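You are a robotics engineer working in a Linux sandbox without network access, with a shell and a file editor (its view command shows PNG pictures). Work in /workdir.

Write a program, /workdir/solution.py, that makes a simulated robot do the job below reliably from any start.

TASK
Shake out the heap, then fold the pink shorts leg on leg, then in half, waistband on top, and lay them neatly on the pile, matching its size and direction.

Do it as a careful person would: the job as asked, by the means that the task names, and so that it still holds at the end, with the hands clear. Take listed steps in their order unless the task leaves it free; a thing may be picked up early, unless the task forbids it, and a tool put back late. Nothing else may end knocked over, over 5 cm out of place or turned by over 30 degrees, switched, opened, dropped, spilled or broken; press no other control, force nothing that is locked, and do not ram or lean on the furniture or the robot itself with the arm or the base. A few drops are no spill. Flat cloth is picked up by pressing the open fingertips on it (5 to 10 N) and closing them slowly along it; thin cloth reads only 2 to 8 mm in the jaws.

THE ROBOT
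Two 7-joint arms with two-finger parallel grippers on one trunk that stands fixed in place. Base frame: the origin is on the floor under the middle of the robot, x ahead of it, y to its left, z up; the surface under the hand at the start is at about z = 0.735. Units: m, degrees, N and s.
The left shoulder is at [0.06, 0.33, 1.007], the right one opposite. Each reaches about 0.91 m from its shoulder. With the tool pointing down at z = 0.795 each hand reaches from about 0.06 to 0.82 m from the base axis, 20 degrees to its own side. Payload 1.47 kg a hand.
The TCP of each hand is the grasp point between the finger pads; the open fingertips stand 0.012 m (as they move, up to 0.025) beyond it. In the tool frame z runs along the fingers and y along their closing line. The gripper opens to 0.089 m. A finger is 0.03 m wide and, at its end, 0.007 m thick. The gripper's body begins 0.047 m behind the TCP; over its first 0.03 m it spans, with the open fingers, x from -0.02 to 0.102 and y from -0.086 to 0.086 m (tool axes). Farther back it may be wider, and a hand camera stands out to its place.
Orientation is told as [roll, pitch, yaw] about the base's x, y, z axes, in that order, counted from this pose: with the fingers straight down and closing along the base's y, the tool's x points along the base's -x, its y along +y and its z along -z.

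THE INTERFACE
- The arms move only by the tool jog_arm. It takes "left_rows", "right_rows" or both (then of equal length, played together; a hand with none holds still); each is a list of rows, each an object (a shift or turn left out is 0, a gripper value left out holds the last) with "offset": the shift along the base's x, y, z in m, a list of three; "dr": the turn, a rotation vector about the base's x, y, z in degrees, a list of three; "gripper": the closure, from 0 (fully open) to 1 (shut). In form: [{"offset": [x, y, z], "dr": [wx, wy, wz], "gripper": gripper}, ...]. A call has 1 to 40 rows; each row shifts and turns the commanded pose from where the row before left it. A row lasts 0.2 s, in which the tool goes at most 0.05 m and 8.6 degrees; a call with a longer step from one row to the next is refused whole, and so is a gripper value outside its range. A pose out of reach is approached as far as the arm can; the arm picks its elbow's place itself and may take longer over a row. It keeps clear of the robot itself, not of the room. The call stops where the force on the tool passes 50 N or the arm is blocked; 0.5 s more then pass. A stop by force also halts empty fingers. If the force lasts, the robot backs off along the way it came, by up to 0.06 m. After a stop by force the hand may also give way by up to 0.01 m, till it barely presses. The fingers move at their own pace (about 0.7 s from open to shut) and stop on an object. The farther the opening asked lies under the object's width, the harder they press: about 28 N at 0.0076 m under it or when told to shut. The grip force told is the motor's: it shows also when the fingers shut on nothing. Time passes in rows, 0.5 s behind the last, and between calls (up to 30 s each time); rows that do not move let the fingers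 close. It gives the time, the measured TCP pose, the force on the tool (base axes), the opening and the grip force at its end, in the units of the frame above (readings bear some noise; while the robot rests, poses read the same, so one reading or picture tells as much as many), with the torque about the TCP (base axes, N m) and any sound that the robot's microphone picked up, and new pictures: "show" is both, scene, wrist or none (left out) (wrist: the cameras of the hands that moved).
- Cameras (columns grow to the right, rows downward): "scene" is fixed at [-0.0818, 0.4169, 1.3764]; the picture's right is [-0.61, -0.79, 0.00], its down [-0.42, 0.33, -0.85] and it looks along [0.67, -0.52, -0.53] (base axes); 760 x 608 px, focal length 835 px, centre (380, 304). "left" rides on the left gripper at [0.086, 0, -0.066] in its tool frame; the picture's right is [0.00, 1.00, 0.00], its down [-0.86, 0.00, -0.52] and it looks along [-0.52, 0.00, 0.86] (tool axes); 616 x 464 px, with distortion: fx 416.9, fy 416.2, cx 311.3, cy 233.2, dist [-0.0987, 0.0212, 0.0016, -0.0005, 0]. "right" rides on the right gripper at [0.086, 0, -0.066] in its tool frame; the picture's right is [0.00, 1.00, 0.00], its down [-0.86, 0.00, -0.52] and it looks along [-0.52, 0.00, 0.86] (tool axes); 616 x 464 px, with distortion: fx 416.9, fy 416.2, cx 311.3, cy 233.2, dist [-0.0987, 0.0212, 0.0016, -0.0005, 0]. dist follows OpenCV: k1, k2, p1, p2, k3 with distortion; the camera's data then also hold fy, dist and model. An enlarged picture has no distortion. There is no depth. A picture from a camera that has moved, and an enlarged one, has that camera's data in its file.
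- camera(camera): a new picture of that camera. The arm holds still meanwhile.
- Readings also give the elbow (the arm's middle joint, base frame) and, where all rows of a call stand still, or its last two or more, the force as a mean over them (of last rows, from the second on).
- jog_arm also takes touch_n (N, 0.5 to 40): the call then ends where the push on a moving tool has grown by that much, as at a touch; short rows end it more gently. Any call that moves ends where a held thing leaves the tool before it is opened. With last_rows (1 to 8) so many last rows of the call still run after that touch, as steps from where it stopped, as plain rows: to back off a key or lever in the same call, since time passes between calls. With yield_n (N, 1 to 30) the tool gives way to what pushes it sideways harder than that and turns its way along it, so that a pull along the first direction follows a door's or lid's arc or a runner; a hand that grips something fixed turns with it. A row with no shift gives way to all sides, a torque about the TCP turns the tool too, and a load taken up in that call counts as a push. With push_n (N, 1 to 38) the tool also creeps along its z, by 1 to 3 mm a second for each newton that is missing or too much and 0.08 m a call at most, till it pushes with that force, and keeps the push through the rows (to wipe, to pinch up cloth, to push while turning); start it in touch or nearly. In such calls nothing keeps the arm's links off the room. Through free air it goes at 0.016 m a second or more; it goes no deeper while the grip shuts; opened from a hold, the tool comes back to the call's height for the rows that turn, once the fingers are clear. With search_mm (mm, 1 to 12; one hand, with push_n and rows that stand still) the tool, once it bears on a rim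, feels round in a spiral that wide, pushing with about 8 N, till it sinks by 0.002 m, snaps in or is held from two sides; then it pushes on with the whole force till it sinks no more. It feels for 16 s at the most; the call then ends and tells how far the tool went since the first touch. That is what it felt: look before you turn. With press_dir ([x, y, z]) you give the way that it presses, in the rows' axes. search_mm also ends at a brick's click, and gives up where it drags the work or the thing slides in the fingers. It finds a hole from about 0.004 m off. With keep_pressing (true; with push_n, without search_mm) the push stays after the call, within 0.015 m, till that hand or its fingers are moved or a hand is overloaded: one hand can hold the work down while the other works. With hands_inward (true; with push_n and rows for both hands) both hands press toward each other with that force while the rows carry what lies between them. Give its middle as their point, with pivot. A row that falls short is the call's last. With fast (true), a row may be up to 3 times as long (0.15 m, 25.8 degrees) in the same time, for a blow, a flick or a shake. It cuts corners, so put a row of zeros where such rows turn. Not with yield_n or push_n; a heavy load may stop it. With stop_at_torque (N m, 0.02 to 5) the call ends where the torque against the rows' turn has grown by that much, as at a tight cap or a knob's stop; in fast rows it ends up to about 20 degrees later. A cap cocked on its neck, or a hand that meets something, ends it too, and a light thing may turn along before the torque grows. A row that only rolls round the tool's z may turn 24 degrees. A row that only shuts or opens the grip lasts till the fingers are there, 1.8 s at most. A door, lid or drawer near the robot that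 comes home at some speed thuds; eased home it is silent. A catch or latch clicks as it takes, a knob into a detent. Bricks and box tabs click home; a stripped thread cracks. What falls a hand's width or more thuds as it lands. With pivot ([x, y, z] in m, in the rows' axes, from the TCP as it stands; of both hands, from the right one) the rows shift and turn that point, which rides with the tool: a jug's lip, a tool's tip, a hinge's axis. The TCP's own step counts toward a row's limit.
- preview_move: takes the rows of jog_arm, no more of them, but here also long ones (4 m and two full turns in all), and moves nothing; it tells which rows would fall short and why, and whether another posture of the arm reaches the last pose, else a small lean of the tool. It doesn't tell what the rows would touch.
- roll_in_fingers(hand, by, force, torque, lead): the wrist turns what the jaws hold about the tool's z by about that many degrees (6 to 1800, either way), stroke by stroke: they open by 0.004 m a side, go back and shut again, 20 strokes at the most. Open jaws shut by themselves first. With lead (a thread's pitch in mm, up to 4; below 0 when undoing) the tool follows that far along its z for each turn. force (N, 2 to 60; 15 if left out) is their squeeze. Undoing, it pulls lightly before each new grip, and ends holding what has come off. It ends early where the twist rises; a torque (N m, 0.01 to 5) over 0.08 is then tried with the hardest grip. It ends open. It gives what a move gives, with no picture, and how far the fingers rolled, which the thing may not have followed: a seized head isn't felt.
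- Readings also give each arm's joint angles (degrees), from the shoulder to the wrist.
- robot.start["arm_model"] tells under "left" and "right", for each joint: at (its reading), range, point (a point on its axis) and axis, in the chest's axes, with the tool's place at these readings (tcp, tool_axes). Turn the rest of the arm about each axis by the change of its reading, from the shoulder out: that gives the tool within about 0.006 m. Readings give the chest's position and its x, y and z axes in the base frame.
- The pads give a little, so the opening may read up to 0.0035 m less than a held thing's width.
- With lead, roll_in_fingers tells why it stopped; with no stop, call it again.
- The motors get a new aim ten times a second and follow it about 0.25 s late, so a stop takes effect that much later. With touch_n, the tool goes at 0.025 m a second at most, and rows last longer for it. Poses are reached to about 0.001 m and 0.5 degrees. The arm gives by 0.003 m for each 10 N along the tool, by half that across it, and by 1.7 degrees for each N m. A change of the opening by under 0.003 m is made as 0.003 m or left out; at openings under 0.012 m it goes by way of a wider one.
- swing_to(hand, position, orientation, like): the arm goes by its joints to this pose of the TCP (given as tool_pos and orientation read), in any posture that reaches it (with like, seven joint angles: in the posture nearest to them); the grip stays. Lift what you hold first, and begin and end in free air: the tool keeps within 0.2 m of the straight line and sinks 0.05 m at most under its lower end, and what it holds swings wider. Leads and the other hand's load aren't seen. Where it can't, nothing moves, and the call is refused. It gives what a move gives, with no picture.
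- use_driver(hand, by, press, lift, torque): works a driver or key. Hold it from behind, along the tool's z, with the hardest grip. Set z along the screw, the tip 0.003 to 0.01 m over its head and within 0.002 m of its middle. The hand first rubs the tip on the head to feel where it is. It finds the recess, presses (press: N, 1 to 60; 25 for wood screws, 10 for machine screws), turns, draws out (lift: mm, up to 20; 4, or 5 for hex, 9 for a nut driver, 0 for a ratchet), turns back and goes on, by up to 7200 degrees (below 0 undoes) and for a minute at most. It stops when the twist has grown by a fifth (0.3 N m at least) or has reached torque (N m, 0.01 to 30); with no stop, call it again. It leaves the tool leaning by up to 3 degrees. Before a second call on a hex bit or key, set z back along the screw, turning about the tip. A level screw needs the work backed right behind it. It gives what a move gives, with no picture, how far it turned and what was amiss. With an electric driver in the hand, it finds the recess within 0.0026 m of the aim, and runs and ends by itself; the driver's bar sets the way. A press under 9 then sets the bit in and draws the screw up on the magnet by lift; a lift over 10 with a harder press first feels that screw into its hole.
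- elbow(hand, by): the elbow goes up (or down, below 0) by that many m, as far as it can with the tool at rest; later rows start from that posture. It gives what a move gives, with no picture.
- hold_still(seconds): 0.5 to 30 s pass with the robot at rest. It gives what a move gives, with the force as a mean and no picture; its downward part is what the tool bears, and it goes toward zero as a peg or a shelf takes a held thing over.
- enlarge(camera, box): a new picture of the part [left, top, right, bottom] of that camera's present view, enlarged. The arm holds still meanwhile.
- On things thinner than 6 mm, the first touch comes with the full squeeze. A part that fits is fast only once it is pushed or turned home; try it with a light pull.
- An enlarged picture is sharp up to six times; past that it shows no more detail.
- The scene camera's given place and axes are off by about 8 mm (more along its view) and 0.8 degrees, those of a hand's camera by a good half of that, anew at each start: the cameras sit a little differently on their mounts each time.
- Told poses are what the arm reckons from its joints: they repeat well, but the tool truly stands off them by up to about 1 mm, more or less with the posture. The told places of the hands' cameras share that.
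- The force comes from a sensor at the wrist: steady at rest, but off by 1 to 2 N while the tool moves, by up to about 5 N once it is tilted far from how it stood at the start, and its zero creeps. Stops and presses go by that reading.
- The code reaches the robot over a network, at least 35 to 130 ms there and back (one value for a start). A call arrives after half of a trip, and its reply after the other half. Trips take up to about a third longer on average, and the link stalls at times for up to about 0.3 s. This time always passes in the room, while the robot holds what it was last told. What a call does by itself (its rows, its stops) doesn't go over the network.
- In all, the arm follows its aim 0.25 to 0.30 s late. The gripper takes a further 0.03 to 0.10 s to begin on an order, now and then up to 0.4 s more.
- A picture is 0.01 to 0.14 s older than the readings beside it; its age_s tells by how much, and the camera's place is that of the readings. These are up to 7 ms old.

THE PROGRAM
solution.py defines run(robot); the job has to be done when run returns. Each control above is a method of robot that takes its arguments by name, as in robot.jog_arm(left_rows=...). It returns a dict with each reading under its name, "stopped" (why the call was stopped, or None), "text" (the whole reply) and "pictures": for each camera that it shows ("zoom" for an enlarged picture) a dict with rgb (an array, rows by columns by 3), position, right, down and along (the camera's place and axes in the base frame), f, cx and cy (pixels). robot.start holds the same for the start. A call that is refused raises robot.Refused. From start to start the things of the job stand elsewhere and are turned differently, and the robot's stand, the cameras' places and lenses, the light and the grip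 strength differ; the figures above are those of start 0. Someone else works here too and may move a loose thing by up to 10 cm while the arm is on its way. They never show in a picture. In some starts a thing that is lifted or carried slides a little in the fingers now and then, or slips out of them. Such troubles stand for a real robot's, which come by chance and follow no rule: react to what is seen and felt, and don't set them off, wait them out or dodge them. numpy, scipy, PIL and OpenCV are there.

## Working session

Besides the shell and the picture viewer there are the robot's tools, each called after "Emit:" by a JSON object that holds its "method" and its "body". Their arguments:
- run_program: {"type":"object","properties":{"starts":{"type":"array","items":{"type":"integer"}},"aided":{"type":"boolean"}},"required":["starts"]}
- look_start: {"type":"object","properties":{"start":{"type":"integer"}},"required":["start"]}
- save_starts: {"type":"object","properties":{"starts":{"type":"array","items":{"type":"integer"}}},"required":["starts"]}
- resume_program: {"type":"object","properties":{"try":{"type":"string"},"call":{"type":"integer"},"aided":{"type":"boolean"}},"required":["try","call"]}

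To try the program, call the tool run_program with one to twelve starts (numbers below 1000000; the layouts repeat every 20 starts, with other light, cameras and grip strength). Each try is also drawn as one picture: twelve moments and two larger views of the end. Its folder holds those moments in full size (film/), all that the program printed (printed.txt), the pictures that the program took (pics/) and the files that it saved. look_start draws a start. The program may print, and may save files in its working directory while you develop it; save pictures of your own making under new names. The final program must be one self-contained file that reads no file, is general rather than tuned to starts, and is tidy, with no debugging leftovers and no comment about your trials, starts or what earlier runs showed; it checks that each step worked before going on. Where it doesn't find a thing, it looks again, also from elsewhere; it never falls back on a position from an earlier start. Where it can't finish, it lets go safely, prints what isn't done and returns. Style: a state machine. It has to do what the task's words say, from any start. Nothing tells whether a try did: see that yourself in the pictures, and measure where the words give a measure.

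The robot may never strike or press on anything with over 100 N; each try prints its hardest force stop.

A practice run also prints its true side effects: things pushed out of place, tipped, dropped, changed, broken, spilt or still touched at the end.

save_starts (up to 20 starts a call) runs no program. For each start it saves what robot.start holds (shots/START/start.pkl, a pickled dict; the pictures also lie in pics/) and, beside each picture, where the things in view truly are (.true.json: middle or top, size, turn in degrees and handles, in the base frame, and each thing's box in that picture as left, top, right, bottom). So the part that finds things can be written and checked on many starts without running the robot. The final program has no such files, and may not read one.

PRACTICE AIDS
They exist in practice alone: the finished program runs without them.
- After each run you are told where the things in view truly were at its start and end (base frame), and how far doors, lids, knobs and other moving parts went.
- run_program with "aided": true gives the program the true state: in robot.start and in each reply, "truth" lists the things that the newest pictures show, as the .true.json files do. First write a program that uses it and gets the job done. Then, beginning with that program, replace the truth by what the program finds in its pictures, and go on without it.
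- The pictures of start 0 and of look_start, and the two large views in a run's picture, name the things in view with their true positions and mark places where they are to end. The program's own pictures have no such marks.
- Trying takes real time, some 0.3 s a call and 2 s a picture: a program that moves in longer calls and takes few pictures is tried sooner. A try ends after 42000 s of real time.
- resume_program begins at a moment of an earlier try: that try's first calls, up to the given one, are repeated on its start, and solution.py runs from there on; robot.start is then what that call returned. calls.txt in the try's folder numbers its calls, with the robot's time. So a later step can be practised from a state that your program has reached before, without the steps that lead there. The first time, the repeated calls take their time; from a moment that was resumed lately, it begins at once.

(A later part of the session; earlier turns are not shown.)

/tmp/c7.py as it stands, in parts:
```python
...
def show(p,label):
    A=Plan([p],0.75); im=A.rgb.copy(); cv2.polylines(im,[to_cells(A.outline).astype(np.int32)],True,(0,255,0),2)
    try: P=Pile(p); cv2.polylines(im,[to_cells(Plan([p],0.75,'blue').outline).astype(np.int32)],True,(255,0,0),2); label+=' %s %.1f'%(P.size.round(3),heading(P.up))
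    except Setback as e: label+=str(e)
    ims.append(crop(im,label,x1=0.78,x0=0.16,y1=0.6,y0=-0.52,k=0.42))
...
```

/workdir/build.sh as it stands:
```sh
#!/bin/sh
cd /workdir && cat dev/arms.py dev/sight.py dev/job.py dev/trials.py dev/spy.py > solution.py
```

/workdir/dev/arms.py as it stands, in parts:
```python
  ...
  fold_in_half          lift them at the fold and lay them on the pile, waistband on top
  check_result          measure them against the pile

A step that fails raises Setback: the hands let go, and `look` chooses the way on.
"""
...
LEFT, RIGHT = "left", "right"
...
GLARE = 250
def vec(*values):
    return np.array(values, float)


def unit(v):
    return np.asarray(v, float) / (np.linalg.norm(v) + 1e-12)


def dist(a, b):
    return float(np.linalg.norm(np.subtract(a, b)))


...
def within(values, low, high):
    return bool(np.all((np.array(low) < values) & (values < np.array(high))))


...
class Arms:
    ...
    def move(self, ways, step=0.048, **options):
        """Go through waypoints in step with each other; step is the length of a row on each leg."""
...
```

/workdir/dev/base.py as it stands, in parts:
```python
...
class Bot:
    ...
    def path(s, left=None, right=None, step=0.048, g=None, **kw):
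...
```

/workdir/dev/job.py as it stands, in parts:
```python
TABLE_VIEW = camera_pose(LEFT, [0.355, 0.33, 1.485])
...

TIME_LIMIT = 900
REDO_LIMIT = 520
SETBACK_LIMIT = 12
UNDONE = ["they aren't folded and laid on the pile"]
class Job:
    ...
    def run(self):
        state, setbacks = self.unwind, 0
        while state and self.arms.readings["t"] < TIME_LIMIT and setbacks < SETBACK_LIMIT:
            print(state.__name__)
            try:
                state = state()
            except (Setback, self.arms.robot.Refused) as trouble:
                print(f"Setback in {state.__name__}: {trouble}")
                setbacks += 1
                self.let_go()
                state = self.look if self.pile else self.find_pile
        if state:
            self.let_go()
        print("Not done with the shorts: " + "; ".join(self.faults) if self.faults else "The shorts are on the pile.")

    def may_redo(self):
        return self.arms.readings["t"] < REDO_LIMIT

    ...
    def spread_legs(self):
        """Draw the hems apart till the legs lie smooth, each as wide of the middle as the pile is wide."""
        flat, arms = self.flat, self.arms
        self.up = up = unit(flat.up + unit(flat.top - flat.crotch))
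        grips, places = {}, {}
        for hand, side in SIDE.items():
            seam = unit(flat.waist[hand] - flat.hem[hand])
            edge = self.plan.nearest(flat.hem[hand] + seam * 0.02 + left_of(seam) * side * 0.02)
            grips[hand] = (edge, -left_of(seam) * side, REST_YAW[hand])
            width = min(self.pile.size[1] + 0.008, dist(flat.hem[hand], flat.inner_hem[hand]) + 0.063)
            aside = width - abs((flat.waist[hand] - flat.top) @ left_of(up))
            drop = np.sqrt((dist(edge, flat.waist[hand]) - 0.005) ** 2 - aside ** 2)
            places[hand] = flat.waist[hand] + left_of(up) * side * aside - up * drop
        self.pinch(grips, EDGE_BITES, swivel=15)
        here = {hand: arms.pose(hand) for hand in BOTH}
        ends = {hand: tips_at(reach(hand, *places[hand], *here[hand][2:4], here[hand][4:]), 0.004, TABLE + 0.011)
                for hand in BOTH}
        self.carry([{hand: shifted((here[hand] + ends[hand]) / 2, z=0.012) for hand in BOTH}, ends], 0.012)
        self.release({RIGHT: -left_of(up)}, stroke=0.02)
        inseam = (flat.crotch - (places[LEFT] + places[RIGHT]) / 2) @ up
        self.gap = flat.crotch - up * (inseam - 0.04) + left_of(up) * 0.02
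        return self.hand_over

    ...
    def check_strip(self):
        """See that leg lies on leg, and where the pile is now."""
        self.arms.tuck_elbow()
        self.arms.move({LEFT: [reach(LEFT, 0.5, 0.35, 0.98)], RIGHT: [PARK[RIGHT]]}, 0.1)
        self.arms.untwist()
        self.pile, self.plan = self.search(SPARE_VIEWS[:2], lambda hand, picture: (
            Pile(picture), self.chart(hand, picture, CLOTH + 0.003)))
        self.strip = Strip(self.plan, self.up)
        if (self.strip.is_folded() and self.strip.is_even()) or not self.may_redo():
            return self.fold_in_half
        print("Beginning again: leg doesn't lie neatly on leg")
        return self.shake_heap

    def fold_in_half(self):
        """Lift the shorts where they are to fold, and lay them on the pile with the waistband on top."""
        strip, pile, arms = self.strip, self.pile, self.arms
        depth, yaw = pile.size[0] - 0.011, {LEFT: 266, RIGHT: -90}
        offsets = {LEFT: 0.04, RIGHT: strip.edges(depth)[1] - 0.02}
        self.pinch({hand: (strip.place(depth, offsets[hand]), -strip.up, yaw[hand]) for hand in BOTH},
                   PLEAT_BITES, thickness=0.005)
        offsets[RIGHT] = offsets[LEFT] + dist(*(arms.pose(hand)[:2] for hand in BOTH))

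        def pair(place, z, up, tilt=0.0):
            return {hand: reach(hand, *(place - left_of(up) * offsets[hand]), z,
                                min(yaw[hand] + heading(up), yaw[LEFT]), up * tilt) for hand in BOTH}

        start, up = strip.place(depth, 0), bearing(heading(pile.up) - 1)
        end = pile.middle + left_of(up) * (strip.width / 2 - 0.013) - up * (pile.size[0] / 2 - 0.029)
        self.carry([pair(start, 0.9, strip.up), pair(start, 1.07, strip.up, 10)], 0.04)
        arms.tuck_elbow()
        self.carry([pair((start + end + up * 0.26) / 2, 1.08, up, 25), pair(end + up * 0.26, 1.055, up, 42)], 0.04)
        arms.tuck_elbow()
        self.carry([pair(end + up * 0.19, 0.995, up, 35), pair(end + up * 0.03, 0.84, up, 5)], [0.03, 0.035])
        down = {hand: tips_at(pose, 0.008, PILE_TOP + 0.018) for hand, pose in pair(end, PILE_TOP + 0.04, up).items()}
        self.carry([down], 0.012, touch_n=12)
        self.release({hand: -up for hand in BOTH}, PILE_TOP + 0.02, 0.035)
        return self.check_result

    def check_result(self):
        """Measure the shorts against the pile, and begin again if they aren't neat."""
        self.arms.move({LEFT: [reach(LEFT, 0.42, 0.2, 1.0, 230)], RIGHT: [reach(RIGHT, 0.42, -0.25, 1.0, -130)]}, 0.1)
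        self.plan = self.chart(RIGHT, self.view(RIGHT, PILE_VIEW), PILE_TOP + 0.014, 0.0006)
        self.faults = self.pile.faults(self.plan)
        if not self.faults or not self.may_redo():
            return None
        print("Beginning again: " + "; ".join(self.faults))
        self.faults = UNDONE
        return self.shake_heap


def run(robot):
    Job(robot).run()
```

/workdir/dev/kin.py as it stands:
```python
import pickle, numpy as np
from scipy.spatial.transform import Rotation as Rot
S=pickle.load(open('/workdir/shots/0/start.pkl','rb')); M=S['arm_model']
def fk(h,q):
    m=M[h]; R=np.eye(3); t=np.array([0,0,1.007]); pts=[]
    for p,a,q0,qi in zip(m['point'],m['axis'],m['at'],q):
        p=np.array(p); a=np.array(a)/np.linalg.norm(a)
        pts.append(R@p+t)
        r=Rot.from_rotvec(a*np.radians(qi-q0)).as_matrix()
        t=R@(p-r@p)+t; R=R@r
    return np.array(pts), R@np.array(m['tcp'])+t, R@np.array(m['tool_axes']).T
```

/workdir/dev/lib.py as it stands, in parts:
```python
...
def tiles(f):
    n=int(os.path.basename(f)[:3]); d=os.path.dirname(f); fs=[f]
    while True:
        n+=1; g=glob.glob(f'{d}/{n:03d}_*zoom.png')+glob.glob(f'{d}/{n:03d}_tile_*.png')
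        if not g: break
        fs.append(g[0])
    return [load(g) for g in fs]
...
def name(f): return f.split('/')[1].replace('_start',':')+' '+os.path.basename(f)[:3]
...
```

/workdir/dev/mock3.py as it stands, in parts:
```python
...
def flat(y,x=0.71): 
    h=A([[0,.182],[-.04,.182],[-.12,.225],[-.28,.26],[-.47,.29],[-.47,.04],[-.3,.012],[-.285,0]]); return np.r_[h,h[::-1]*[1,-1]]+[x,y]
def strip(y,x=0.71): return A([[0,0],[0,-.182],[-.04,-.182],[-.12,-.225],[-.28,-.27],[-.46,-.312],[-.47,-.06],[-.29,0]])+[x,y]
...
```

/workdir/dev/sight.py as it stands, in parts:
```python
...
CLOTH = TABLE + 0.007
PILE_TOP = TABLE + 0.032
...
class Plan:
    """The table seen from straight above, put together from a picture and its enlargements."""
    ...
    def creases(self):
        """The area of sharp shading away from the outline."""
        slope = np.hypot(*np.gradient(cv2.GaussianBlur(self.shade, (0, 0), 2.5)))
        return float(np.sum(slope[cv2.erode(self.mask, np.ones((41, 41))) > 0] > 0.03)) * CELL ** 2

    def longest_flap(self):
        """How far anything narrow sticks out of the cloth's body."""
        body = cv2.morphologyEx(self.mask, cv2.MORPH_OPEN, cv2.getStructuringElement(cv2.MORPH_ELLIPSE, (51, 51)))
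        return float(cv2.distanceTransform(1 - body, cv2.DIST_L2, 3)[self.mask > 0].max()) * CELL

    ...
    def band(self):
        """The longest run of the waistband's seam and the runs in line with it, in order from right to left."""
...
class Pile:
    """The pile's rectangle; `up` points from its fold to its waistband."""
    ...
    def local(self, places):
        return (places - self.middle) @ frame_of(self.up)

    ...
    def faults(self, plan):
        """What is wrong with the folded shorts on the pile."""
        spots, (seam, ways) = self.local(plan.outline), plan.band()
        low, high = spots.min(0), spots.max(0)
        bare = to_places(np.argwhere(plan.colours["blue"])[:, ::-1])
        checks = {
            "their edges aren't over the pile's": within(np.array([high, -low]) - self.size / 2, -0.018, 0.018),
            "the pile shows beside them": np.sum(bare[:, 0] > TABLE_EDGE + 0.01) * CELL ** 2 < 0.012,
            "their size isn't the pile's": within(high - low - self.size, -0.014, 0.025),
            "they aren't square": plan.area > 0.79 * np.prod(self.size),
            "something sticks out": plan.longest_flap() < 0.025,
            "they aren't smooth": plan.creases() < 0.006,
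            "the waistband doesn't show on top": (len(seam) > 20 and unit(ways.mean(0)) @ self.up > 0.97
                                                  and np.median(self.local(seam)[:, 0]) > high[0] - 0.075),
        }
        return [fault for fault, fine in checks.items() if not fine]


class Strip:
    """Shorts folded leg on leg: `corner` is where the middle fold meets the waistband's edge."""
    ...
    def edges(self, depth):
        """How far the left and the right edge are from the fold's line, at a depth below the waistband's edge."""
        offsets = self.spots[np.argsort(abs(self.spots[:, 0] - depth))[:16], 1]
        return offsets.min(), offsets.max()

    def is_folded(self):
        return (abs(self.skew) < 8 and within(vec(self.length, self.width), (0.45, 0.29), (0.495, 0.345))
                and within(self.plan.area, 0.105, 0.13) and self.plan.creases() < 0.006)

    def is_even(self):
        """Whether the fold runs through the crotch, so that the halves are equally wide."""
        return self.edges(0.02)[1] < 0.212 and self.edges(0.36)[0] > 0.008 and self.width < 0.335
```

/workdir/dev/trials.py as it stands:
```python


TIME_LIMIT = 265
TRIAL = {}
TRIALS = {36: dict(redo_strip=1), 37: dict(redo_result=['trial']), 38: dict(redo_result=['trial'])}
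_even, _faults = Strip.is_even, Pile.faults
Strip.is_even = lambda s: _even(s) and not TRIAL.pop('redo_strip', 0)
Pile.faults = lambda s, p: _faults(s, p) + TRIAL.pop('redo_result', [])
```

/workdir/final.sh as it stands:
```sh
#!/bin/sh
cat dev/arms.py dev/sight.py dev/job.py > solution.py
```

View /tmp/a.jpg

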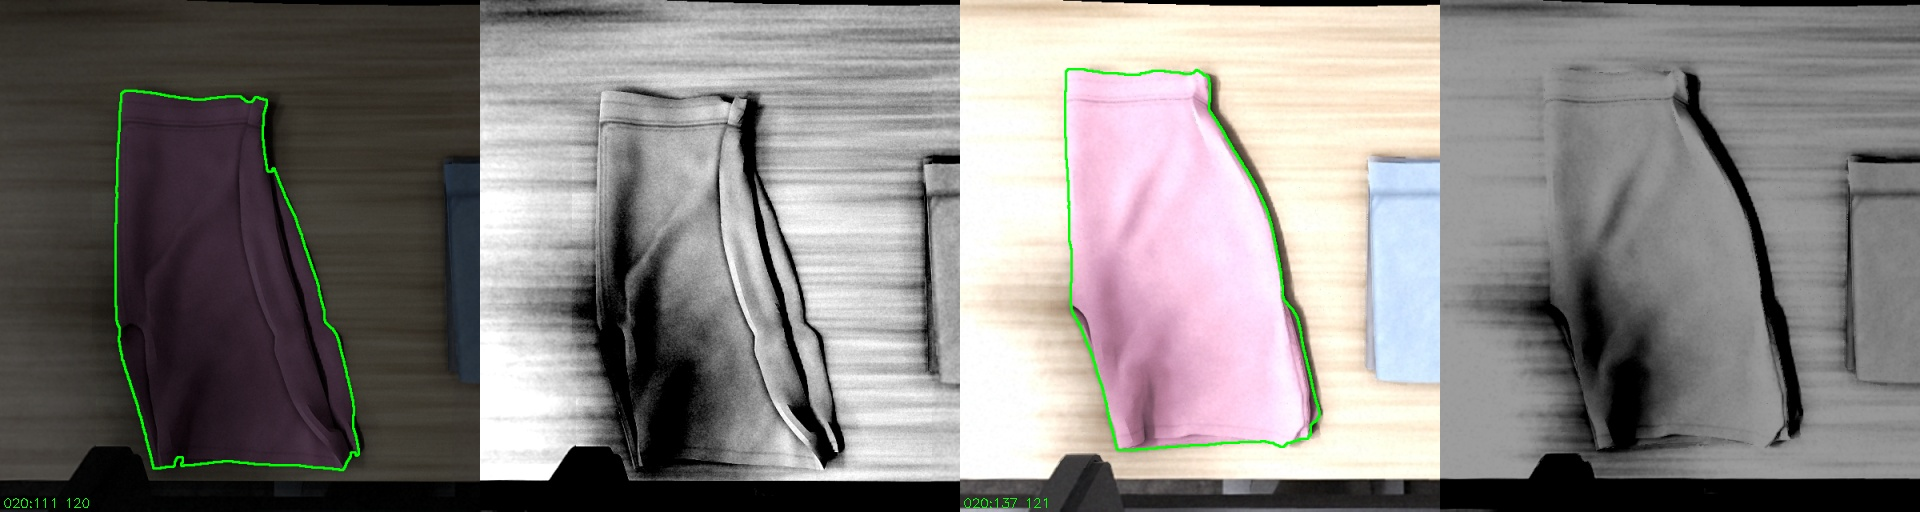

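```bash
cd /workdir; python3 - <<'E'
def sub(f,a,b):
    s=open(f).read(); assert s.count(a)==1,(a,s.count(a)); open(f,'w').write(s.replace(a,b))
S='dev/sight.py'; J='dev/job.py'; A='dev/arms.py'
sub(J,'offsets = {LEFT: 0.04,','offsets = {LEFT: 0.033,')
sub(J,'min(self.pile.size[1] + 0.008, dist(flat.hem[hand], flat.inner_hem[hand]) + 0.063)','min(self.pile.size[1] + 0.01, dist(flat.hem[hand], flat.inner_hem[hand]) + 0.067)')
sub(J,'REDO_LIMIT = 520','REDO_LIMIT = 620'); sub(J,'TIME_LIMIT = 900','TIME_LIMIT = 950')
sub(J,'''        if (self.strip.is_folded() and self.strip.is_even()) or not self.may_redo():
            return self.fold_in_half
        print("Beginning again: leg doesn't lie neatly on leg")
''','''        faults = self.strip.faults(self.pile)
        if not faults or not self.may_redo():
            return self.fold_in_half
        print("Beginning again: " + "; ".join(faults))
''')
sub(J,'''        if not self.faults or not self.may_redo():
            return None
        print("Beginning again: " + "; ".join(self.faults))
        self.faults = UNDONE
        return self.shake_heap
''','''        if not self.faults or not self.may_redo():
            return self.stand_clear
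        print("Beginning again: " + "; ".join(self.faults))
        self.faults = UNDONE
        return self.shake_heap

    def stand_clear(self):
        """End with both hands high above the table."""
        self.arms.move({LEFT: [TABLE_VIEW]}, 0.1)
''')
sub(A,'''  check_result          measure them against the pile
''','''  check_result          measure them against the pile
  stand_clear           end with the hands out of the way
''')
s=open(S).read(); i=s.index('    def is_folded(self):')
open(S,'w').write(s[:i]+'''    def faults(self, pile):
        """What is wrong with this fold."""
        checks = {
            "leg doesn't lie on leg": (abs(self.skew) < 8 and within(self.length, 0.45, 0.495)
                                       and within(self.plan.area, 0.105, 0.13)),
            "the fold misses the crotch": self.edges(0.02)[1] < 0.212 and self.edges(0.36)[0] > 0.008,
            "their width isn't the pile's": within(self.width - pile.size[1], -0.006, 0.027),
            "they aren't smooth": self.plan.creases() < 0.006,
        }
        return [fault for fault, fine in checks.items() if not fine]
''')
sub(S,'within(high - low - self.size, -0.014, 0.025)','within(high - low - self.size, (-0.014, -0.007), 0.025)')
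sub(S,'''        spots, (seam, ways) = self.local(plan.outline), plan.band()
        low, high = spots.min(0), spots.max(0)
''','''        spots, (seam, ways) = self.local(plan.outline), plan.band()
        low, high = spots.min(0), spots.max(0)
        band_on_top = (len(seam) > 20 and unit(ways.mean(0)) @ self.up > 0.97
                       and np.median(self.local(seam)[:, 0]) > high[0] - 0.075)
''')
sub(S,'''            "the waistband doesn't show on top": (len(seam) > 20 and unit(ways.mean(0)) @ self.up > 0.97
                                                  and np.median(self.local(seam)[:, 0]) > high[0] - 0.075),
''','''            "the waistband doesn't show on top": band_on_top or (plan.is_bleached() and len(seam) <= 20),
''')
sub(S,'''    def longest_flap(self):''','''    def is_bleached(self):
        """Whether there is too much glare on the cloth for its seams to show."""
        return bool(np.mean(self.rgb[self.mask > 0].max(1) >= GLARE) > 0.2)

    def longest_flap(self):''')
open('dev/trials.py','w').write('''

TRIAL = {}
TRIALS = {}
''')
E
cat > /tmp/g2.py <<'E'
import sys; sys.path.insert(0,'/workdir/dev')
from lib import *
for d in sorted(glob.glob('runs/020_start*')):
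    f=sorted(glob.glob(d+'/my/*check_strip.view_right.png'))[0]
    ps=tiles(f); P=Plan(ps,CLOTH+0.003); t=Strip(P,vec(1,0)); pile=Pile(ps[0])
    r=sorted(glob.glob(d+'/my/*check_result.view_right.png'))
    print(name(f),P.is_bleached(),t.faults(pile), pile.faults(Plan(tiles(r[0]),PILE_TOP+0.014)) if r else '-')
E
python3 /tmp/g2.py; ./build.sh; timeout 500 python3 dev/mock3.py 6 2>&1 | tail -8; head -c 900 runs/020_start39/calls.txt
```

```text
020:111 120 False ["they aren't smooth"] -
020:137 121 True [] -
020:36 187 False [] -
020:37 170 False [] -
020:38 143 False [] []
020:39 118 False ["their width isn't the pile's"] ["their size isn't the pile's"]
020:40 145 False [] []
020:41 121 False [] []
020:42 124 False [] []
020:43 121 False [] []
020:49 143 False [] []
020:51 117 False ["their width isn't the pile's"] []
swing right [ 39. -14. -10. 118.  -2.  76.  30.]
-- check_strip 97 175.8 -> fold_in_half
-- fold_in_half 105 192.6 -> check_result
Beginning again: the waistband doesn't show on top
-- check_result 109 195.2 -> shake_heap
111 move arms 0.197 q4 89 126 [ 0.49 -0.11  0.8 ] [ 0.42 -0.29  1.05]
112 shake_and_trail arms 0.197 q4 89 126 [ 0.49 -0.11  0.8 ] [ 0.42 -0.29  1.05]
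-- shake_heap 118 216.5 -> take_tip
1 0.1 s preview_move
2 1.6 s jog_arm
3 1.6 s preview_move
4 3.2 s jog_arm
5 4.2 s swing_to
6 4.2 s preview_move
7 5.9 s jog_arm
8 6.1 s preview_move
9 7.6 s jog_arm
10 7.7 s enlarge
11 7.7 s enlarge
12 7.9 s preview_move
13 8.7 s jog_arm
14 8.7 s preview_move
15 9.5 s jog_arm
16 9.5 s preview_move
17 12.1 s jog_arm
18 16.0 s jog_arm
19 16.1 s preview_move
20 19.3 s jog_arm
21 19.4 s preview_move
22 22.6 s jog_arm
23 22.7 s preview_move
24 26.6 s jog_arm
25 27.8 s jog_arm
26 27.8 s preview_move
27 29.6 s jog_arm
28 29.6 s preview_move
29 31.6 s jog_arm
30 31.7 s preview_move
31 32.5 s jog_arm
32 32.5 s preview_move
33 34.8 s jog_arm
34 37.8 s jog_arm
35 37.8 s preview_move
36 40.5 s jog_arm
37 40.5 s preview_move
38 43.7 s jog_arm
39 43.7 s preview_move
40 47.7 s jog_arm
41 47.7 s preview_move
42 49.0 s jog_arm
43 49.1 s preview_move
44 51.8 s jog_arm
45 54.7 s jog_arm
46 54.8 s preview_m
```

```bash
cd /workdir; python3 - <<'E'
def sub(f,a,b):
    s=open(f).read(); assert s.count(a)==1,(a,s.count(a)); open(f,'w').write(s.replace(a,b))
J='dev/job.py'
sub(J,'''                state = self.look if self.pile else self.find_pile
''','''                state = None if state == self.stand_clear else self.look if self.pile else self.find_pile
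''')
E
cat dev/mock3.py | tail -30; cat dev/mock.py | head -70
```

```text
                P=np.concatenate([np.linspace(a,b,8) for a,b in zip(poly,np.roll(poly,-1,0))])
                cv2.fillPoly(im,[(s.g['to_pixels'](p,P,z)*16).astype(np.int32)],col,cv2.LINE_AA,4)
            p['rgb']=im
        return p
def make(st):
    os.makedirs(f'/tmp/mock_start{st}',exist_ok=True); os.chdir(f'/tmp/mock_start{st}'); os.system('rm -rf log.txt my')
    g={}; exec(compile(open('/workdir/solution.py').read(),'solution.py','exec'),g); m=M3(int(st)%20); m.g=g; m.z=0.742
    t=max([t for t in m.start['truth'] if 'folded' in t['name']] or [dict(centre=[.47,-.27,.76],yaw=-90)],key=lambda t:t['centre'][2]); a=np.radians(t['yaw']+90)
    m.pile=PILE@A([[np.cos(a),np.sin(a)],[-np.sin(a),np.cos(a)]])+t['centre'][:2]
    return g,m
def _swing(s,hand,position,orientation,like): 
    print('swing',hand,s.q[hand].round()); s.q[hand]=mock.ik(hand,like,s.p[hand],s.R[hand])[0]; s.d[hand+'_joint angles']=list(s.q[hand]); return dict(s.d,text='')
M3.swing_to=_swing
if __name__=='__main__':
  for st in sys.argv[1:]:
    g,m=make(st); g['TRIAL'].update(g['TRIALS'].get(int(st),{})); j=g['Job'](g['Spy'](m)); print('=====',st)
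    def S(f,poly=None):
        if poly is not None: m.poly=A(poly)
        n=getattr(j,f)(); print('--',f,m.n,round(m.d['t'],1),'->',n and n.__name__)
    S('unwind'); S('find_pile',[[.4,0],[.65,0],[.62,.2],[.4,.2]]); print(j.pile.middle,j.pile.left_edge)
    if int(st)%2:
        for h,p in g['SPARE_VIEWS']: j.view(h,p)
    S('look'); S('shake_heap',[[.37,.1],[.5,.4],[.37,.75],[.3,.4]]); S('take_tip'); S('take_tail')
    S('look',[[.67,.05],[.67,.7],[.33,.55],[.33,.2]]); S('take_hems'); S('look',[[.67,.05],[.67,.7],[.25,.55],[.33,.3]]); S('take_hems'); S('look',[[.67,.05],[.67,.7],[.33,.55],[.33,.2]])
    j.grips=[(A([.33,.53]),A([1.,0])),(A([.33,.22]),A([1.,0]))]; S('take_waist')
    y=max(.27,j.pile.left_edge+.35)
    if int(st)%2: S('look',flat(y)); j.grips=[(A([.71,y+.16]),A([-1.,0])),(A([.71,y-.16]),A([-1.,0]))]; S('take_waist')
    S('look',flat(y)); S('spread_legs'); S('hand_over'); gx,gy=j.gap
    S('fold_legs',[[.71,y-.182],[.71,y+.182],[.55,y+.2],[.3,y+.13],[gx-.015,gy],[.425,y+.005],[.41,y-.012],[.24,y-.06],[.25,y-.31],[.59,y-.225]]); S('check_strip',strip(y)); S('fold_in_half'); m.z=0.777; S('check_result',m.pile)
    S('shake_heap',[[.37,.1],[.5,.4],[.37,.75],[.3,.4]]); j.let_go()
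"""Offline stand-in: kinematics only, to catch coding slips and check reach/clearance."""
import sys, pickle, json, numpy as np, os
sys.path.insert(0,'/workdir/dev')
from scipy.spatial.transform import Rotation as Rot
from kin import M
R0=np.diag([-1.,1,-1])
def fkj(h,q):
    m=M[h]; R=np.eye(3); t=np.array([0,0,1.007]); pts=[]; ax=[]
    for p,a,q0,qi in zip(m['point'],m['axis'],m['at'],q):
        p=np.array(p); a=np.array(a)/np.linalg.norm(a); pts.append(R@p+t); ax.append(R@a)
        th=np.radians(qi-q0); Kx=np.array([[0,-a[2],a[1]],[a[2],0,-a[0]],[-a[1],a[0],0]]); r=np.eye(3)+np.sin(th)*Kx+(1-np.cos(th))*Kx@Kx
        t=R@(p-r@p)+t; R=R@r
    return np.array(pts),np.array(ax),R@np.array(m['tcp'])+t,R@np.array(m['tool_axes']).T
def ik(h,q,p,Q,it=40):
    q=np.array(q,float); lo,hi=np.array(M[h]['range']).T
    for _ in range(it):
        pts,ax,t,R=fkj(h,q); e=np.r_[p-t,0.3*Rot.from_matrix(Q@R.T).as_rotvec()]
        if np.linalg.norm(e)<2e-4: break
        J=np.vstack([np.cross(ax,t-pts).T,0.3*ax.T]); dq=np.degrees(J.T@np.linalg.solve(J@J.T+4e-4*np.eye(6),e))
        if _<3:
            g=np.r_[np.cross(ax[:3],pts[3]-pts[:3])[:,2],0,0,0,0]; dq=dq+25*(g-np.linalg.pinv(J)@J@g)
        q=np.clip(q+dq*min(1,10/np.abs(dq).max()),lo,hi)
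    return q,np.linalg.norm(e),pts
class Mock:
    class Refused(Exception): pass
    def __init__(s,st):
        s.start=pickle.load(open(f'/workdir/shots/{st}/start.pkl','rb')); s.start['truth']=json.load(open(f'/workdir/shots/{st}/pics/000_scene.true.json'))['things']
        s.d=dict(s.start); s.n=0; s.T={}
        s.p={h:np.array(s.d[h+'_tool_pos']) for h in ('left','right')}; s.R={h:Rot.from_euler('xyz',s.d[h+'_orientation'],degrees=True).as_matrix()@R0 for h in s.p}; s.q={h:s.d[h+'_joint angles'] for h in s.p}
    def jog_arm(s,left_rows=None,right_rows=None,fast=False,show=None,**kw):
        s.n+=1; bad={}
        for h,rows in (('left',left_rows),('right',right_rows)):
            if rows is None: continue
            assert 1<=len(rows)<=40
            for i,r in enumerate(rows):
                d=np.array(r.get('offset',[0,0,0])); w=np.array(r.get('dr',[0,0,0])); k=3 if fast else 1
                assert np.linalg.norm(d)<=0.05*k and np.linalg.norm(w)<=8.6*k,(s.n,r)
                s.p[h]=s.p[h]+d; s.R[h]=Rot.from_rotvec(w,degrees=True).as_matrix()@s.R[h]
                s.q[h],e,pts=ik(h,s.q[h],s.p[h],s.R[h])
                if e>0.003: bad[h+' reach']=(i,round(e,3),s.p[h].round(2),s.q[h].round())
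                for x in (pts[5],pts[6],pts[5]+(pts[6]-pts[5])@s.R[h][:,:2]@s.R[h][:,:2].T,s.p[h]+s.R[h]@[0.086,0,-0.066]):
                    if np.hypot(max(0.62-x[0],0),max(1.33-x[2],x[2]-1.37,0))<0.075: bad[h+' shelf']=(i,x.round(2))
                if pts[3][1]<-0.40: bad[h+' elbow']=(i,pts[3].round(2))
                if 'gripper' in r: s.d[h+'_grip_width']=max(0.006,0.089*(1-r['gripper']))
            s.T[h]=s.p[h]; s.d[h+'_tool_pos']=s.p[h].round(4).tolist(); s.d[h+'_orientation']=Rot.from_matrix(s.R[h]@R0).as_euler('xyz',degrees=True).round(1).tolist(); s.d[h+'_joint angles']=list(s.q[h]); s.d[h+'_elbow']=pts[3].tolist()
        s.d['t']+=0.5+0.2*len(left_rows or right_rows)
        if bad: print(s.n,bad)
        r=dict(s.d); r['text']=''; r['pictures']={c:s.pict(c) for c in ('left','right')} if show else {}
        return r
    def pict(s,c):
        p=dict(s.start['pictures'][c]); im=np.full((464,616,3),(190,170,140),np.uint8); im[200:260,250:360]=(190,130,160); p['rgb']=im
        if c!='scene':
            C=s.R[c]@np.column_stack([[0,1,0],[-0.8563,0,-0.5165],[-0.5165,0,0.8563]]); p.update(position=s.p[c]+s.R[c]@[0.086,0,-0.066],right=C[:,0],down=C[:,1],along=C[:,2])
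        return p
    def elbow(s,**kw): return dict(s.d,text='')
    def camera(s,camera): s.n+=1; return {'pictures':{camera:s.pict(camera)},'text':''}
    def enlarge(s,camera,box): s.n+=1; return {'pictures':{'zoom':s.pict(camera)},'text':''}
if __name__=='__main__':
    src=open('/workdir/solution.py').read()
    for st in sys.argv[1:]:
        os.makedirs(f'/tmp/mock_start{st}',exist_ok=True); os.chdir(f'/tmp/mock_start{st}'); os.system('rm -rf log.txt my')
        g={}; exec(compile(src,'solution.py','exec'),g); m=Mock(int(st)%20); g['run'](m); print('start',st,'t',m.d['t'],'calls',m.n)
```

```bash
cd /workdir; sed -i "s/S('check_result',m.pile)$/S('check_result',m.pile); S('stand_clear')/" dev/mock3.py; ./build.sh; timeout 500 python3 dev/mock3.py 1 2>&1 | tail -7; ./final.sh; python3 -m pyflakes solution.py 2>&1 | head; awk 'length>120' solution.py | wc -l; wc -l solution.py; grep -n -i -E "trial|start [0-9]|open\(|debug" solution.py
```

```text
-- fold_legs 111 204.6 -> check_strip
-- check_strip 115 207.0 -> fold_in_half
-- fold_in_half 123 224.0 -> check_result
Beginning again: the waistband doesn't show on top
-- check_result 127 226.6 -> shake_heap
-- stand_clear 128 227.9 -> None
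-- shake_heap 137 249.0 -> take_tip
python3.13: No module named pyflakes
0
973 solution.py
```

Emit:
{"method": "run_program", "body": {"starts": [300,301,302,303,304,305,306,307,308,309,310,311], "aided": false}}

```text
start 300: the program ran to its end; ended at 377 s after 273 calls; force stops 0; side effects: none; picture: runs/021_start300/film.png
truly, at the start (base frame, m): pink pyjama shorts middle [0.497, 0.094, 0.768], its own corners (two of the hem, then the upper outer ends) [[0.487, 0.048, 0.736], [0.616, 0.057, 0.736], [0.615, 0.162, 0.74], [0.467, 0.187, 0.737]], the middle of its top edge [0.573, 0.114, 0.736], 18% lying open; folded shorts middle [0.432, -0.254, 0.759], turned -88.0 degrees; folded shorts middle [0.424, -0.255, 0.743], turned -91.0 degrees
truly, at the end (base frame, m): pink pyjama shorts middle [0.423, -0.25, 0.778], its own corners (two of the hem, then the upper outer ends) [[0.496, -0.414, 0.771], [0.522, -0.405, 0.772], [0.561, -0.278, 0.78], [0.573, -0.285, 0.798]], the middle of its top edge [0.556, -0.112, 0.796], 31% lying open
unwind
find_pile
look
shake_heap
take_tip
take_tail
look
take_waist
look
spread_legs
hand_over
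fold_legs
check_strip
Beginning again: the fold misses the crotch
shake_heap
take_tip
take_tail
look
take_hems
look
take_waist
look
spread_legs
hand_over
fold_legs
check_strip
fold_in_half
check_result
stand_clear
The shorts are on the pile.

start 301: the program ran to its end; ended at 803 s after 583 calls; force stops 0; side effects: none; picture: runs/021_start301/film.png
truly, at the start (base frame, m): pink pyjama shorts middle [0.509, 0.087, 0.769], its own corners (two of the hem, then the upper outer ends) [[0.465, 0.066, 0.736], [0.577, 0.055, 0.736], [0.587, 0.049, 0.761], [0.47, 0.049, 0.757]], the middle of its top edge [0.592, 0.088, 0.779], 18% lying open; folded shorts middle [0.455, -0.206, 0.759], turned -77.0 degrees; folded shorts middle [0.45, -0.201, 0.743], turned -80.0 degrees
truly, at the end (base frame, m): pink pyjama shorts middle [0.444, -0.192, 0.778], its own corners (two of the hem, then the upper outer ends) [[0.551, -0.353, 0.763], [0.579, -0.324, 0.773], [0.59, -0.197, 0.782], [0.584, -0.211, 0.787]], the middle of its top edge [0.549, -0.036, 0.795], 31% lying open
unwind
find_pile
look
shake_heap
take_tip
take_tail
look
take_hems
Setback in take_hems: stopped in row 8 (right hand): the held thing left the tool; the commanded pose is now the measured one
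look
shake_heap
take_tip
take_tail
look
take_waist
look
spread_legs
hand_over
fold_legs
Setback in fold_legs: the hem's corner doesn't lie between the legs
look
take_waist
look
spread_legs
hand_over
fold_legs
check_strip
Beginning again: their width isn't the pile's
shake_heap
take_tip
take_tail
look
take_waist
look
spread_legs
hand_over
fold_legs
check_strip
fold_in_half
check_result
Beginning again: their edges aren't over the pile's; their size isn't the pile's
shake_heap
take_tip
take_tail
take_tip
take_tail
take_tip
take_tail
look
take_waist
look
take_waist
look
spread_legs
hand_over
fold_legs
check_strip
fold_in_half
check_result
stand_clear
The shorts are on the pile.

start 302: the program ran to its end; ended at 190 s after 142 calls; force stops 0; side effects: none; picture: runs/021_start302/film.png
truly, at the start (base frame, m): pink pyjama shorts middle [0.509, 0.087, 0.769], its own corners (two of the hem, then the upper outer ends) [[0.465, 0.066, 0.736], [0.577, 0.055, 0.736], [0.587, 0.049, 0.761], [0.47, 0.049, 0.757]], the middle of its top edge [0.592, 0.088, 0.779], 18% lying open; folded shorts middle [0.492, -0.277, 0.759], turned -104.0 degrees; folded shorts middle [0.492, -0.266, 0.743], turned -107.0 degrees
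truly, at the end (base frame, m): pink pyjama shorts middle [0.481, -0.255, 0.778], its own corners (two of the hem, then the upper outer ends) [[0.499, -0.431, 0.769], [0.534, -0.437, 0.777], [0.606, -0.333, 0.777], [0.603, -0.331, 0.792]], the middle of its top edge [0.654, -0.174, 0.789], 30% lying open
unwind
find_pile
look
shake_heap
take_tip
take_tail
look
take_waist
look
spread_legs
hand_over
fold_legs
check_strip
fold_in_half
check_result
stand_clear
The shorts are on the pile.

start 303: the program ran to its end; ended at 433 s after 310 calls; force stops 0; side effects: none; picture: runs/021_start303/film.png
truly, at the start (base frame, m): pink pyjama shorts middle [0.509, 0.087, 0.769], its own corners (two of the hem, then the upper outer ends) [[0.465, 0.066, 0.736], [0.577, 0.055, 0.736], [0.587, 0.049, 0.761], [0.47, 0.049, 0.757]], the middle of its top edge [0.592, 0.088, 0.779], 18% lying open; folded shorts middle [0.485, -0.289, 0.759], turned -95.0 degrees; folded shorts middle [0.477, -0.284, 0.743], turned -97.0 degrees
truly, at the end (base frame, m): pink pyjama shorts middle [0.472, -0.263, 0.777], its own corners (two of the hem, then the upper outer ends) [[0.513, -0.433, 0.782], [0.502, -0.437, 0.77], [0.627, -0.314, 0.793], [0.632, -0.314, 0.774]], the middle of its top edge [0.634, -0.149, 0.786], 31% lying open
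unwind
find_pile
look
shake_heap
take_tip
take_tail
look
take_waist
look
spread_legs
hand_over
fold_legs
check_strip
fold_in_half
check_result
Beginning again: their size isn't the pile's
shake_heap
take_tip
Setback in take_tip: stopped in row 8 (left hand): the held thing left the tool; the commanded pose is now the measured one
look
shake_heap
take_tip
take_tail
look
take_waist
look
spread_legs
hand_over
fold_legs
check_strip
fold_in_half
check_result
stand_clear
The shorts are on the pile.

start 304: the program ran to its end; ended at 345 s after 252 calls; force stops 0; side effects: none; picture: runs/021_start304/film.png
truly, at the start (base frame, m): pink pyjama shorts middle [0.509, 0.087, 0.769], its own corners (two of the hem, then the upper outer ends) [[0.465, 0.066, 0.736], [0.577, 0.055, 0.736], [0.587, 0.05, 0.761], [0.47, 0.049, 0.757]], the middle of its top edge [0.592, 0.088, 0.779], 18% lying open; folded shorts middle [0.426, -0.263, 0.759], turned -95.0 degrees; folded shorts middle [0.419, -0.257, 0.743], turned -98.0 degrees
truly, at the end (base frame, m): pink pyjama shorts middle [0.422, -0.249, 0.777], its own corners (two of the hem, then the upper outer ends) [[0.478, -0.434, 0.756], [0.506, -0.419, 0.765], [0.562, -0.296, 0.778], [0.553, -0.308, 0.787]], the middle of its top edge [0.566, -0.134, 0.791], 31% lying open
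unwind
find_pile
look
shake_heap
take_tip
take_tail
look
take_waist
look
spread_legs
hand_over
fold_legs
check_strip
Beginning again: their width isn't the pile's
shake_heap
take_tip
take_tail
look
take_waist
look
spread_legs
hand_over
fold_legs
check_strip
fold_in_half
check_result
stand_clear
The shorts are on the pile.

start 305: the program ran to its end; ended at 222 s after 167 calls; force stops 0; side effects: none; picture: runs/021_start305/film.png
truly, at the start (base frame, m): pink pyjama shorts middle [0.509, 0.087, 0.769], its own corners (two of the hem, then the upper outer ends) [[0.465, 0.066, 0.736], [0.577, 0.055, 0.736], [0.587, 0.049, 0.761], [0.47, 0.049, 0.757]], the middle of its top edge [0.592, 0.088, 0.779], 18% lying open; folded shorts middle [0.48, -0.252, 0.759], turned -79.0 degrees; folded shorts middle [0.475, -0.247, 0.743], turned -81.0 degrees
truly, at the end (base frame, m): pink pyjama shorts middle [0.459, -0.229, 0.778], its own corners (two of the hem, then the upper outer ends) [[0.533, -0.371, 0.768], [0.557, -0.392, 0.776], [0.61, -0.249, 0.786], [0.616, -0.237, 0.794]], the middle of its top edge [0.581, -0.068, 0.777], 30% lying open
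unwind
find_pile
look
shake_heap
take_tip
take_tail
look
take_hems
look
take_waist
look
spread_legs
hand_over
fold_legs
check_strip
fold_in_half
check_result
stand_clear
The shorts are on the pile.

start 306: the program ran to its end; ended at 408 s after 307 calls; force stops 0; side effects: none; picture: runs/021_start306/film.png
truly, at the start (base frame, m): pink pyjama shorts middle [0.509, 0.087, 0.769], its own corners (two of the hem, then the upper outer ends) [[0.465, 0.066, 0.736], [0.577, 0.055, 0.736], [0.587, 0.05, 0.761], [0.47, 0.049, 0.757]], the middle of its top edge [0.592, 0.088, 0.779], 18% lying open; folded shorts middle [0.41, -0.232, 0.759], turned -85.0 degrees; folded shorts middle [0.403, -0.231, 0.743], turned -87.0 degrees
truly, at the end (base frame, m): pink pyjama shorts middle [0.399, -0.228, 0.777], its own corners (two of the hem, then the upper outer ends) [[0.479, -0.384, 0.779], [0.461, -0.398, 0.762], [0.556, -0.236, 0.794], [0.555, -0.228, 0.778]], the middle of its top edge [0.526, -0.083, 0.787], 31% lying open
unwind
find_pile
look
shake_heap
take_tip
take_tail
look
take_waist
look
spread_legs
hand_over
fold_legs
check_strip
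fold_in_half
check_result
Beginning again: their size isn't the pile's
shake_heap
take_tip
Setback in take_tip: stopped in row 4 (left hand): the held thing left the tool; the commanded pose is now the measured one
look
shake_heap
take_tip
take_tail
look
take_waist
look
spread_legs
hand_over
fold_legs
check_strip
fold_in_half
check_result
stand_clear
The shorts are on the pile.

start 307: the program ran to its end; ended at 235 s after 173 calls; force stops 0; side effects: none; picture: runs/021_start307/film.png
truly, at the start (base frame, m): pink pyjama shorts middle [0.527, 0.113, 0.769], its own corners (two of the hem, then the upper outer ends) [[0.571, 0.134, 0.736], [0.458, 0.145, 0.736], [0.449, 0.151, 0.761], [0.566, 0.152, 0.757]], the middle of its top edge [0.443, 0.113, 0.779], 18% lying open; folded shorts middle [0.504, -0.226, 0.759], turned -89.0 degrees; folded shorts middle [0.496, -0.228, 0.743], turned -91.0 degrees
truly, at the end (base frame, m): pink pyjama shorts middle [0.497, -0.206, 0.777], its own corners (two of the hem, then the upper outer ends) [[0.588, -0.365, 0.769], [0.554, -0.354, 0.771], [0.636, -0.26, 0.782], [0.638, -0.252, 0.773]], the middle of its top edge [0.63, -0.083, 0.782], 29% lying open
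unwind
find_pile
look
shake_heap
take_tip
take_tail
look
take_hems
look
take_waist
look
spread_legs
hand_over
fold_legs
check_strip
fold_in_half
check_result
stand_clear
The shorts are on the pile.

start 308: the program ran to its end; ended at 185 s after 144 calls; force stops 0; side effects: none; picture: runs/021_start308/film.png
truly, at the start (base frame, m): pink pyjama shorts middle [0.509, 0.087, 0.769], its own corners (two of the hem, then the upper outer ends) [[0.465, 0.066, 0.736], [0.577, 0.055, 0.736], [0.587, 0.05, 0.761], [0.47, 0.049, 0.757]], the middle of its top edge [0.592, 0.088, 0.779], 18% lying open; folded shorts middle [0.446, -0.264, 0.759], turned -111.0 degrees; folded shorts middle [0.452, -0.25, 0.743], turned -113.0 degrees
truly, at the end (base frame, m): pink pyjama shorts middle [0.445, -0.243, 0.778], its own corners (two of the hem, then the upper outer ends) [[0.458, -0.411, 0.776], [0.479, -0.423, 0.761], [0.57, -0.323, 0.775], [0.551, -0.34, 0.785]], the middle of its top edge [0.61, -0.184, 0.791], 31% lying open
unwind
find_pile
look
shake_heap
take_tip
take_tail
look
take_waist
look
spread_legs
hand_over
fold_legs
check_strip
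fold_in_half
check_result
stand_clear
The shorts are on the pile.

start 309: the program ran to its end; ended at 209 s after 148 calls; force stops 0; side effects: none; picture: runs/021_start309/film.png
truly, at the start (base frame, m): pink pyjama shorts middle [0.509, 0.087, 0.769], its own corners (two of the hem, then the upper outer ends) [[0.465, 0.066, 0.736], [0.577, 0.055, 0.736], [0.587, 0.05, 0.761], [0.47, 0.049, 0.757]], the middle of its top edge [0.592, 0.088, 0.779], 18% lying open; folded shorts middle [0.417, -0.314, 0.759], turned -81.0 degrees; folded shorts middle [0.411, -0.31, 0.743], turned -83.0 degrees
truly, at the end (base frame, m): pink pyjama shorts middle [0.409, -0.296, 0.777], its own corners (two of the hem, then the upper outer ends) [[0.511, -0.45, 0.761], [0.536, -0.423, 0.768], [0.559, -0.304, 0.778], [0.551, -0.332, 0.785]], the middle of its top edge [0.527, -0.157, 0.79], 31% lying open
unwind
find_pile
look
shake_heap
take_tip
take_tail
look
take_waist
look
spread_legs
hand_over
fold_legs
check_strip
fold_in_half
check_result
stand_clear
The shorts are on the pile.

start 310: the program ran to its end; ended at 444 s after 332 calls; force stops 0; side effects: none; picture: runs/021_start310/film.png
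truly, at the start (base frame, m): pink pyjama shorts middle [0.527, 0.113, 0.769], its own corners (two of the hem, then the upper outer ends) [[0.571, 0.134, 0.736], [0.459, 0.145, 0.736], [0.449, 0.151, 0.761], [0.566, 0.151, 0.757]], the middle of its top edge [0.443, 0.112, 0.779], 18% lying open; folded shorts middle [0.518, -0.271, 0.759], turned -81.0 degrees; folded shorts middle [0.512, -0.268, 0.743], turned -84.0 degrees
truly, at the end (base frame, m): pink pyjama shorts middle [0.503, -0.247, 0.777], its own corners (two of the hem, then the upper outer ends) [[0.598, -0.389, 0.777], [0.578, -0.401, 0.774], [0.662, -0.271, 0.786], [0.661, -0.26, 0.772]], the middle of its top edge [0.631, -0.102, 0.787], 31% lying open
unwind
find_pile
look
shake_heap
take_tip
take_tail
look
take_hems
look
take_waist
look
spread_legs
hand_over
fold_legs
check_strip
fold_in_half
check_result
Beginning again: their edges aren't over the pile's; their size isn't the pile's; the waistband doesn't show on top
shake_heap
take_tip
Setback in take_tip: stopped in row 2 (left hand): the held thing left the tool; the commanded pose is now the measured one
look
shake_heap
take_tip
take_tail
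look
take_waist
look
spread_legs
hand_over
fold_legs
check_strip
fold_in_half
check_result
stand_clear
The shorts are on the pile.

start 311: the program ran to its end; ended at 207 s after 144 calls; force stops 0; side effects: none; picture: runs/021_start311/film.png
truly, at the start (base frame, m): pink pyjama shorts middle [0.497, 0.094, 0.768], its own corners (two of the hem, then the upper outer ends) [[0.487, 0.048, 0.736], [0.616, 0.057, 0.736], [0.615, 0.162, 0.74], [0.467, 0.187, 0.737]], the middle of its top edge [0.573, 0.114, 0.736], 18% lying open; folded shorts middle [0.466, -0.314, 0.759], turned -87.0 degrees; folded shorts middle [0.458, -0.314, 0.743], turned -89.0 degrees
truly, at the end (base frame, m): pink pyjama shorts middle [0.447, -0.295, 0.778], its own corners (two of the hem, then the upper outer ends) [[0.521, -0.463, 0.769], [0.558, -0.456, 0.774], [0.578, -0.325, 0.786], [0.592, -0.31, 0.801]], the middle of its top edge [0.579, -0.152, 0.777], 30% lying open
unwind
find_pile
look
shake_heap
take_tip
take_tail
look
take_waist
look
spread_legs
hand_over
fold_legs
check_strip
fold_in_half
check_result
stand_clear
The shorts are on the pile.
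```

```bash
cd /workdir; cp solution.py old/final_021.py; ls runs/021_start300/pics | tail -12; cat dev/geo.py; cat runs/021_start300/pics/$(ls runs/021_start300/pics | grep json | tail -1); ls shots | head -30 | tr '\n' ' '; ls runs/021_start300
```

```text
286_zoom.json
286_zoom.png
287_zoom.json
287_zoom.png
306_left.json
306_left.png
306_right.json
306_right.png
307_zoom.json
307_zoom.png
308_zoom.json
308_zoom.png
import json, numpy as np, cv2
def load(path):
    p=json.load(open(path[:-4]+'.json')); p['rgb']=cv2.imread(path)[:,:,::-1].copy(); return p
def K(p): return np.array([[p['f'],0,p['cx']],[0,p.get('fy',p['f']),p['cy']],[0,0,1.]])
def RC(p): return np.column_stack([p['right'],p['down'],p['along']])
def rays(p,uv):
    uv=np.array(uv,float).reshape(-1,1,2)
    n=cv2.undistortPoints(uv,K(p),np.array(p.get('dist',[0]*5),float)).reshape(-1,2)
    return np.c_[n,np.ones(len(n))]@RC(p).T
def hit(p,uv,axis,val):
    d=rays(p,uv); o=np.array(p['position']); return o+d*((val-o[axis])/d[:,axis])[:,None]
def proj(p,X):
    c=(np.array(X,float).reshape(-1,3)-p['position'])@RC(p)
    return cv2.projectPoints(c,np.zeros(3),np.zeros(3),K(p),np.array(p.get('dist',[0]*5),float))[0].reshape(-1,2)
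{"position": [0.3821, -0.1014, 1.4585], "right": [-0.0033, -1.0, -0.0007], "down": [-1.0, 0.0033, 0.0055], "along": [-0.0055, 0.0007, -1.0], "f": 1083.0, "cx": 38.2, "cy": 278.1, "age_s": 0.025}0 1 10 100 101 102 103 104 105 106 107 108 109 11 110 111 112 113 114 115 116 117 118 119 12 120 121 122 123 124 calls.txt
film
film.png
pics
printed.txt
solution.py
```

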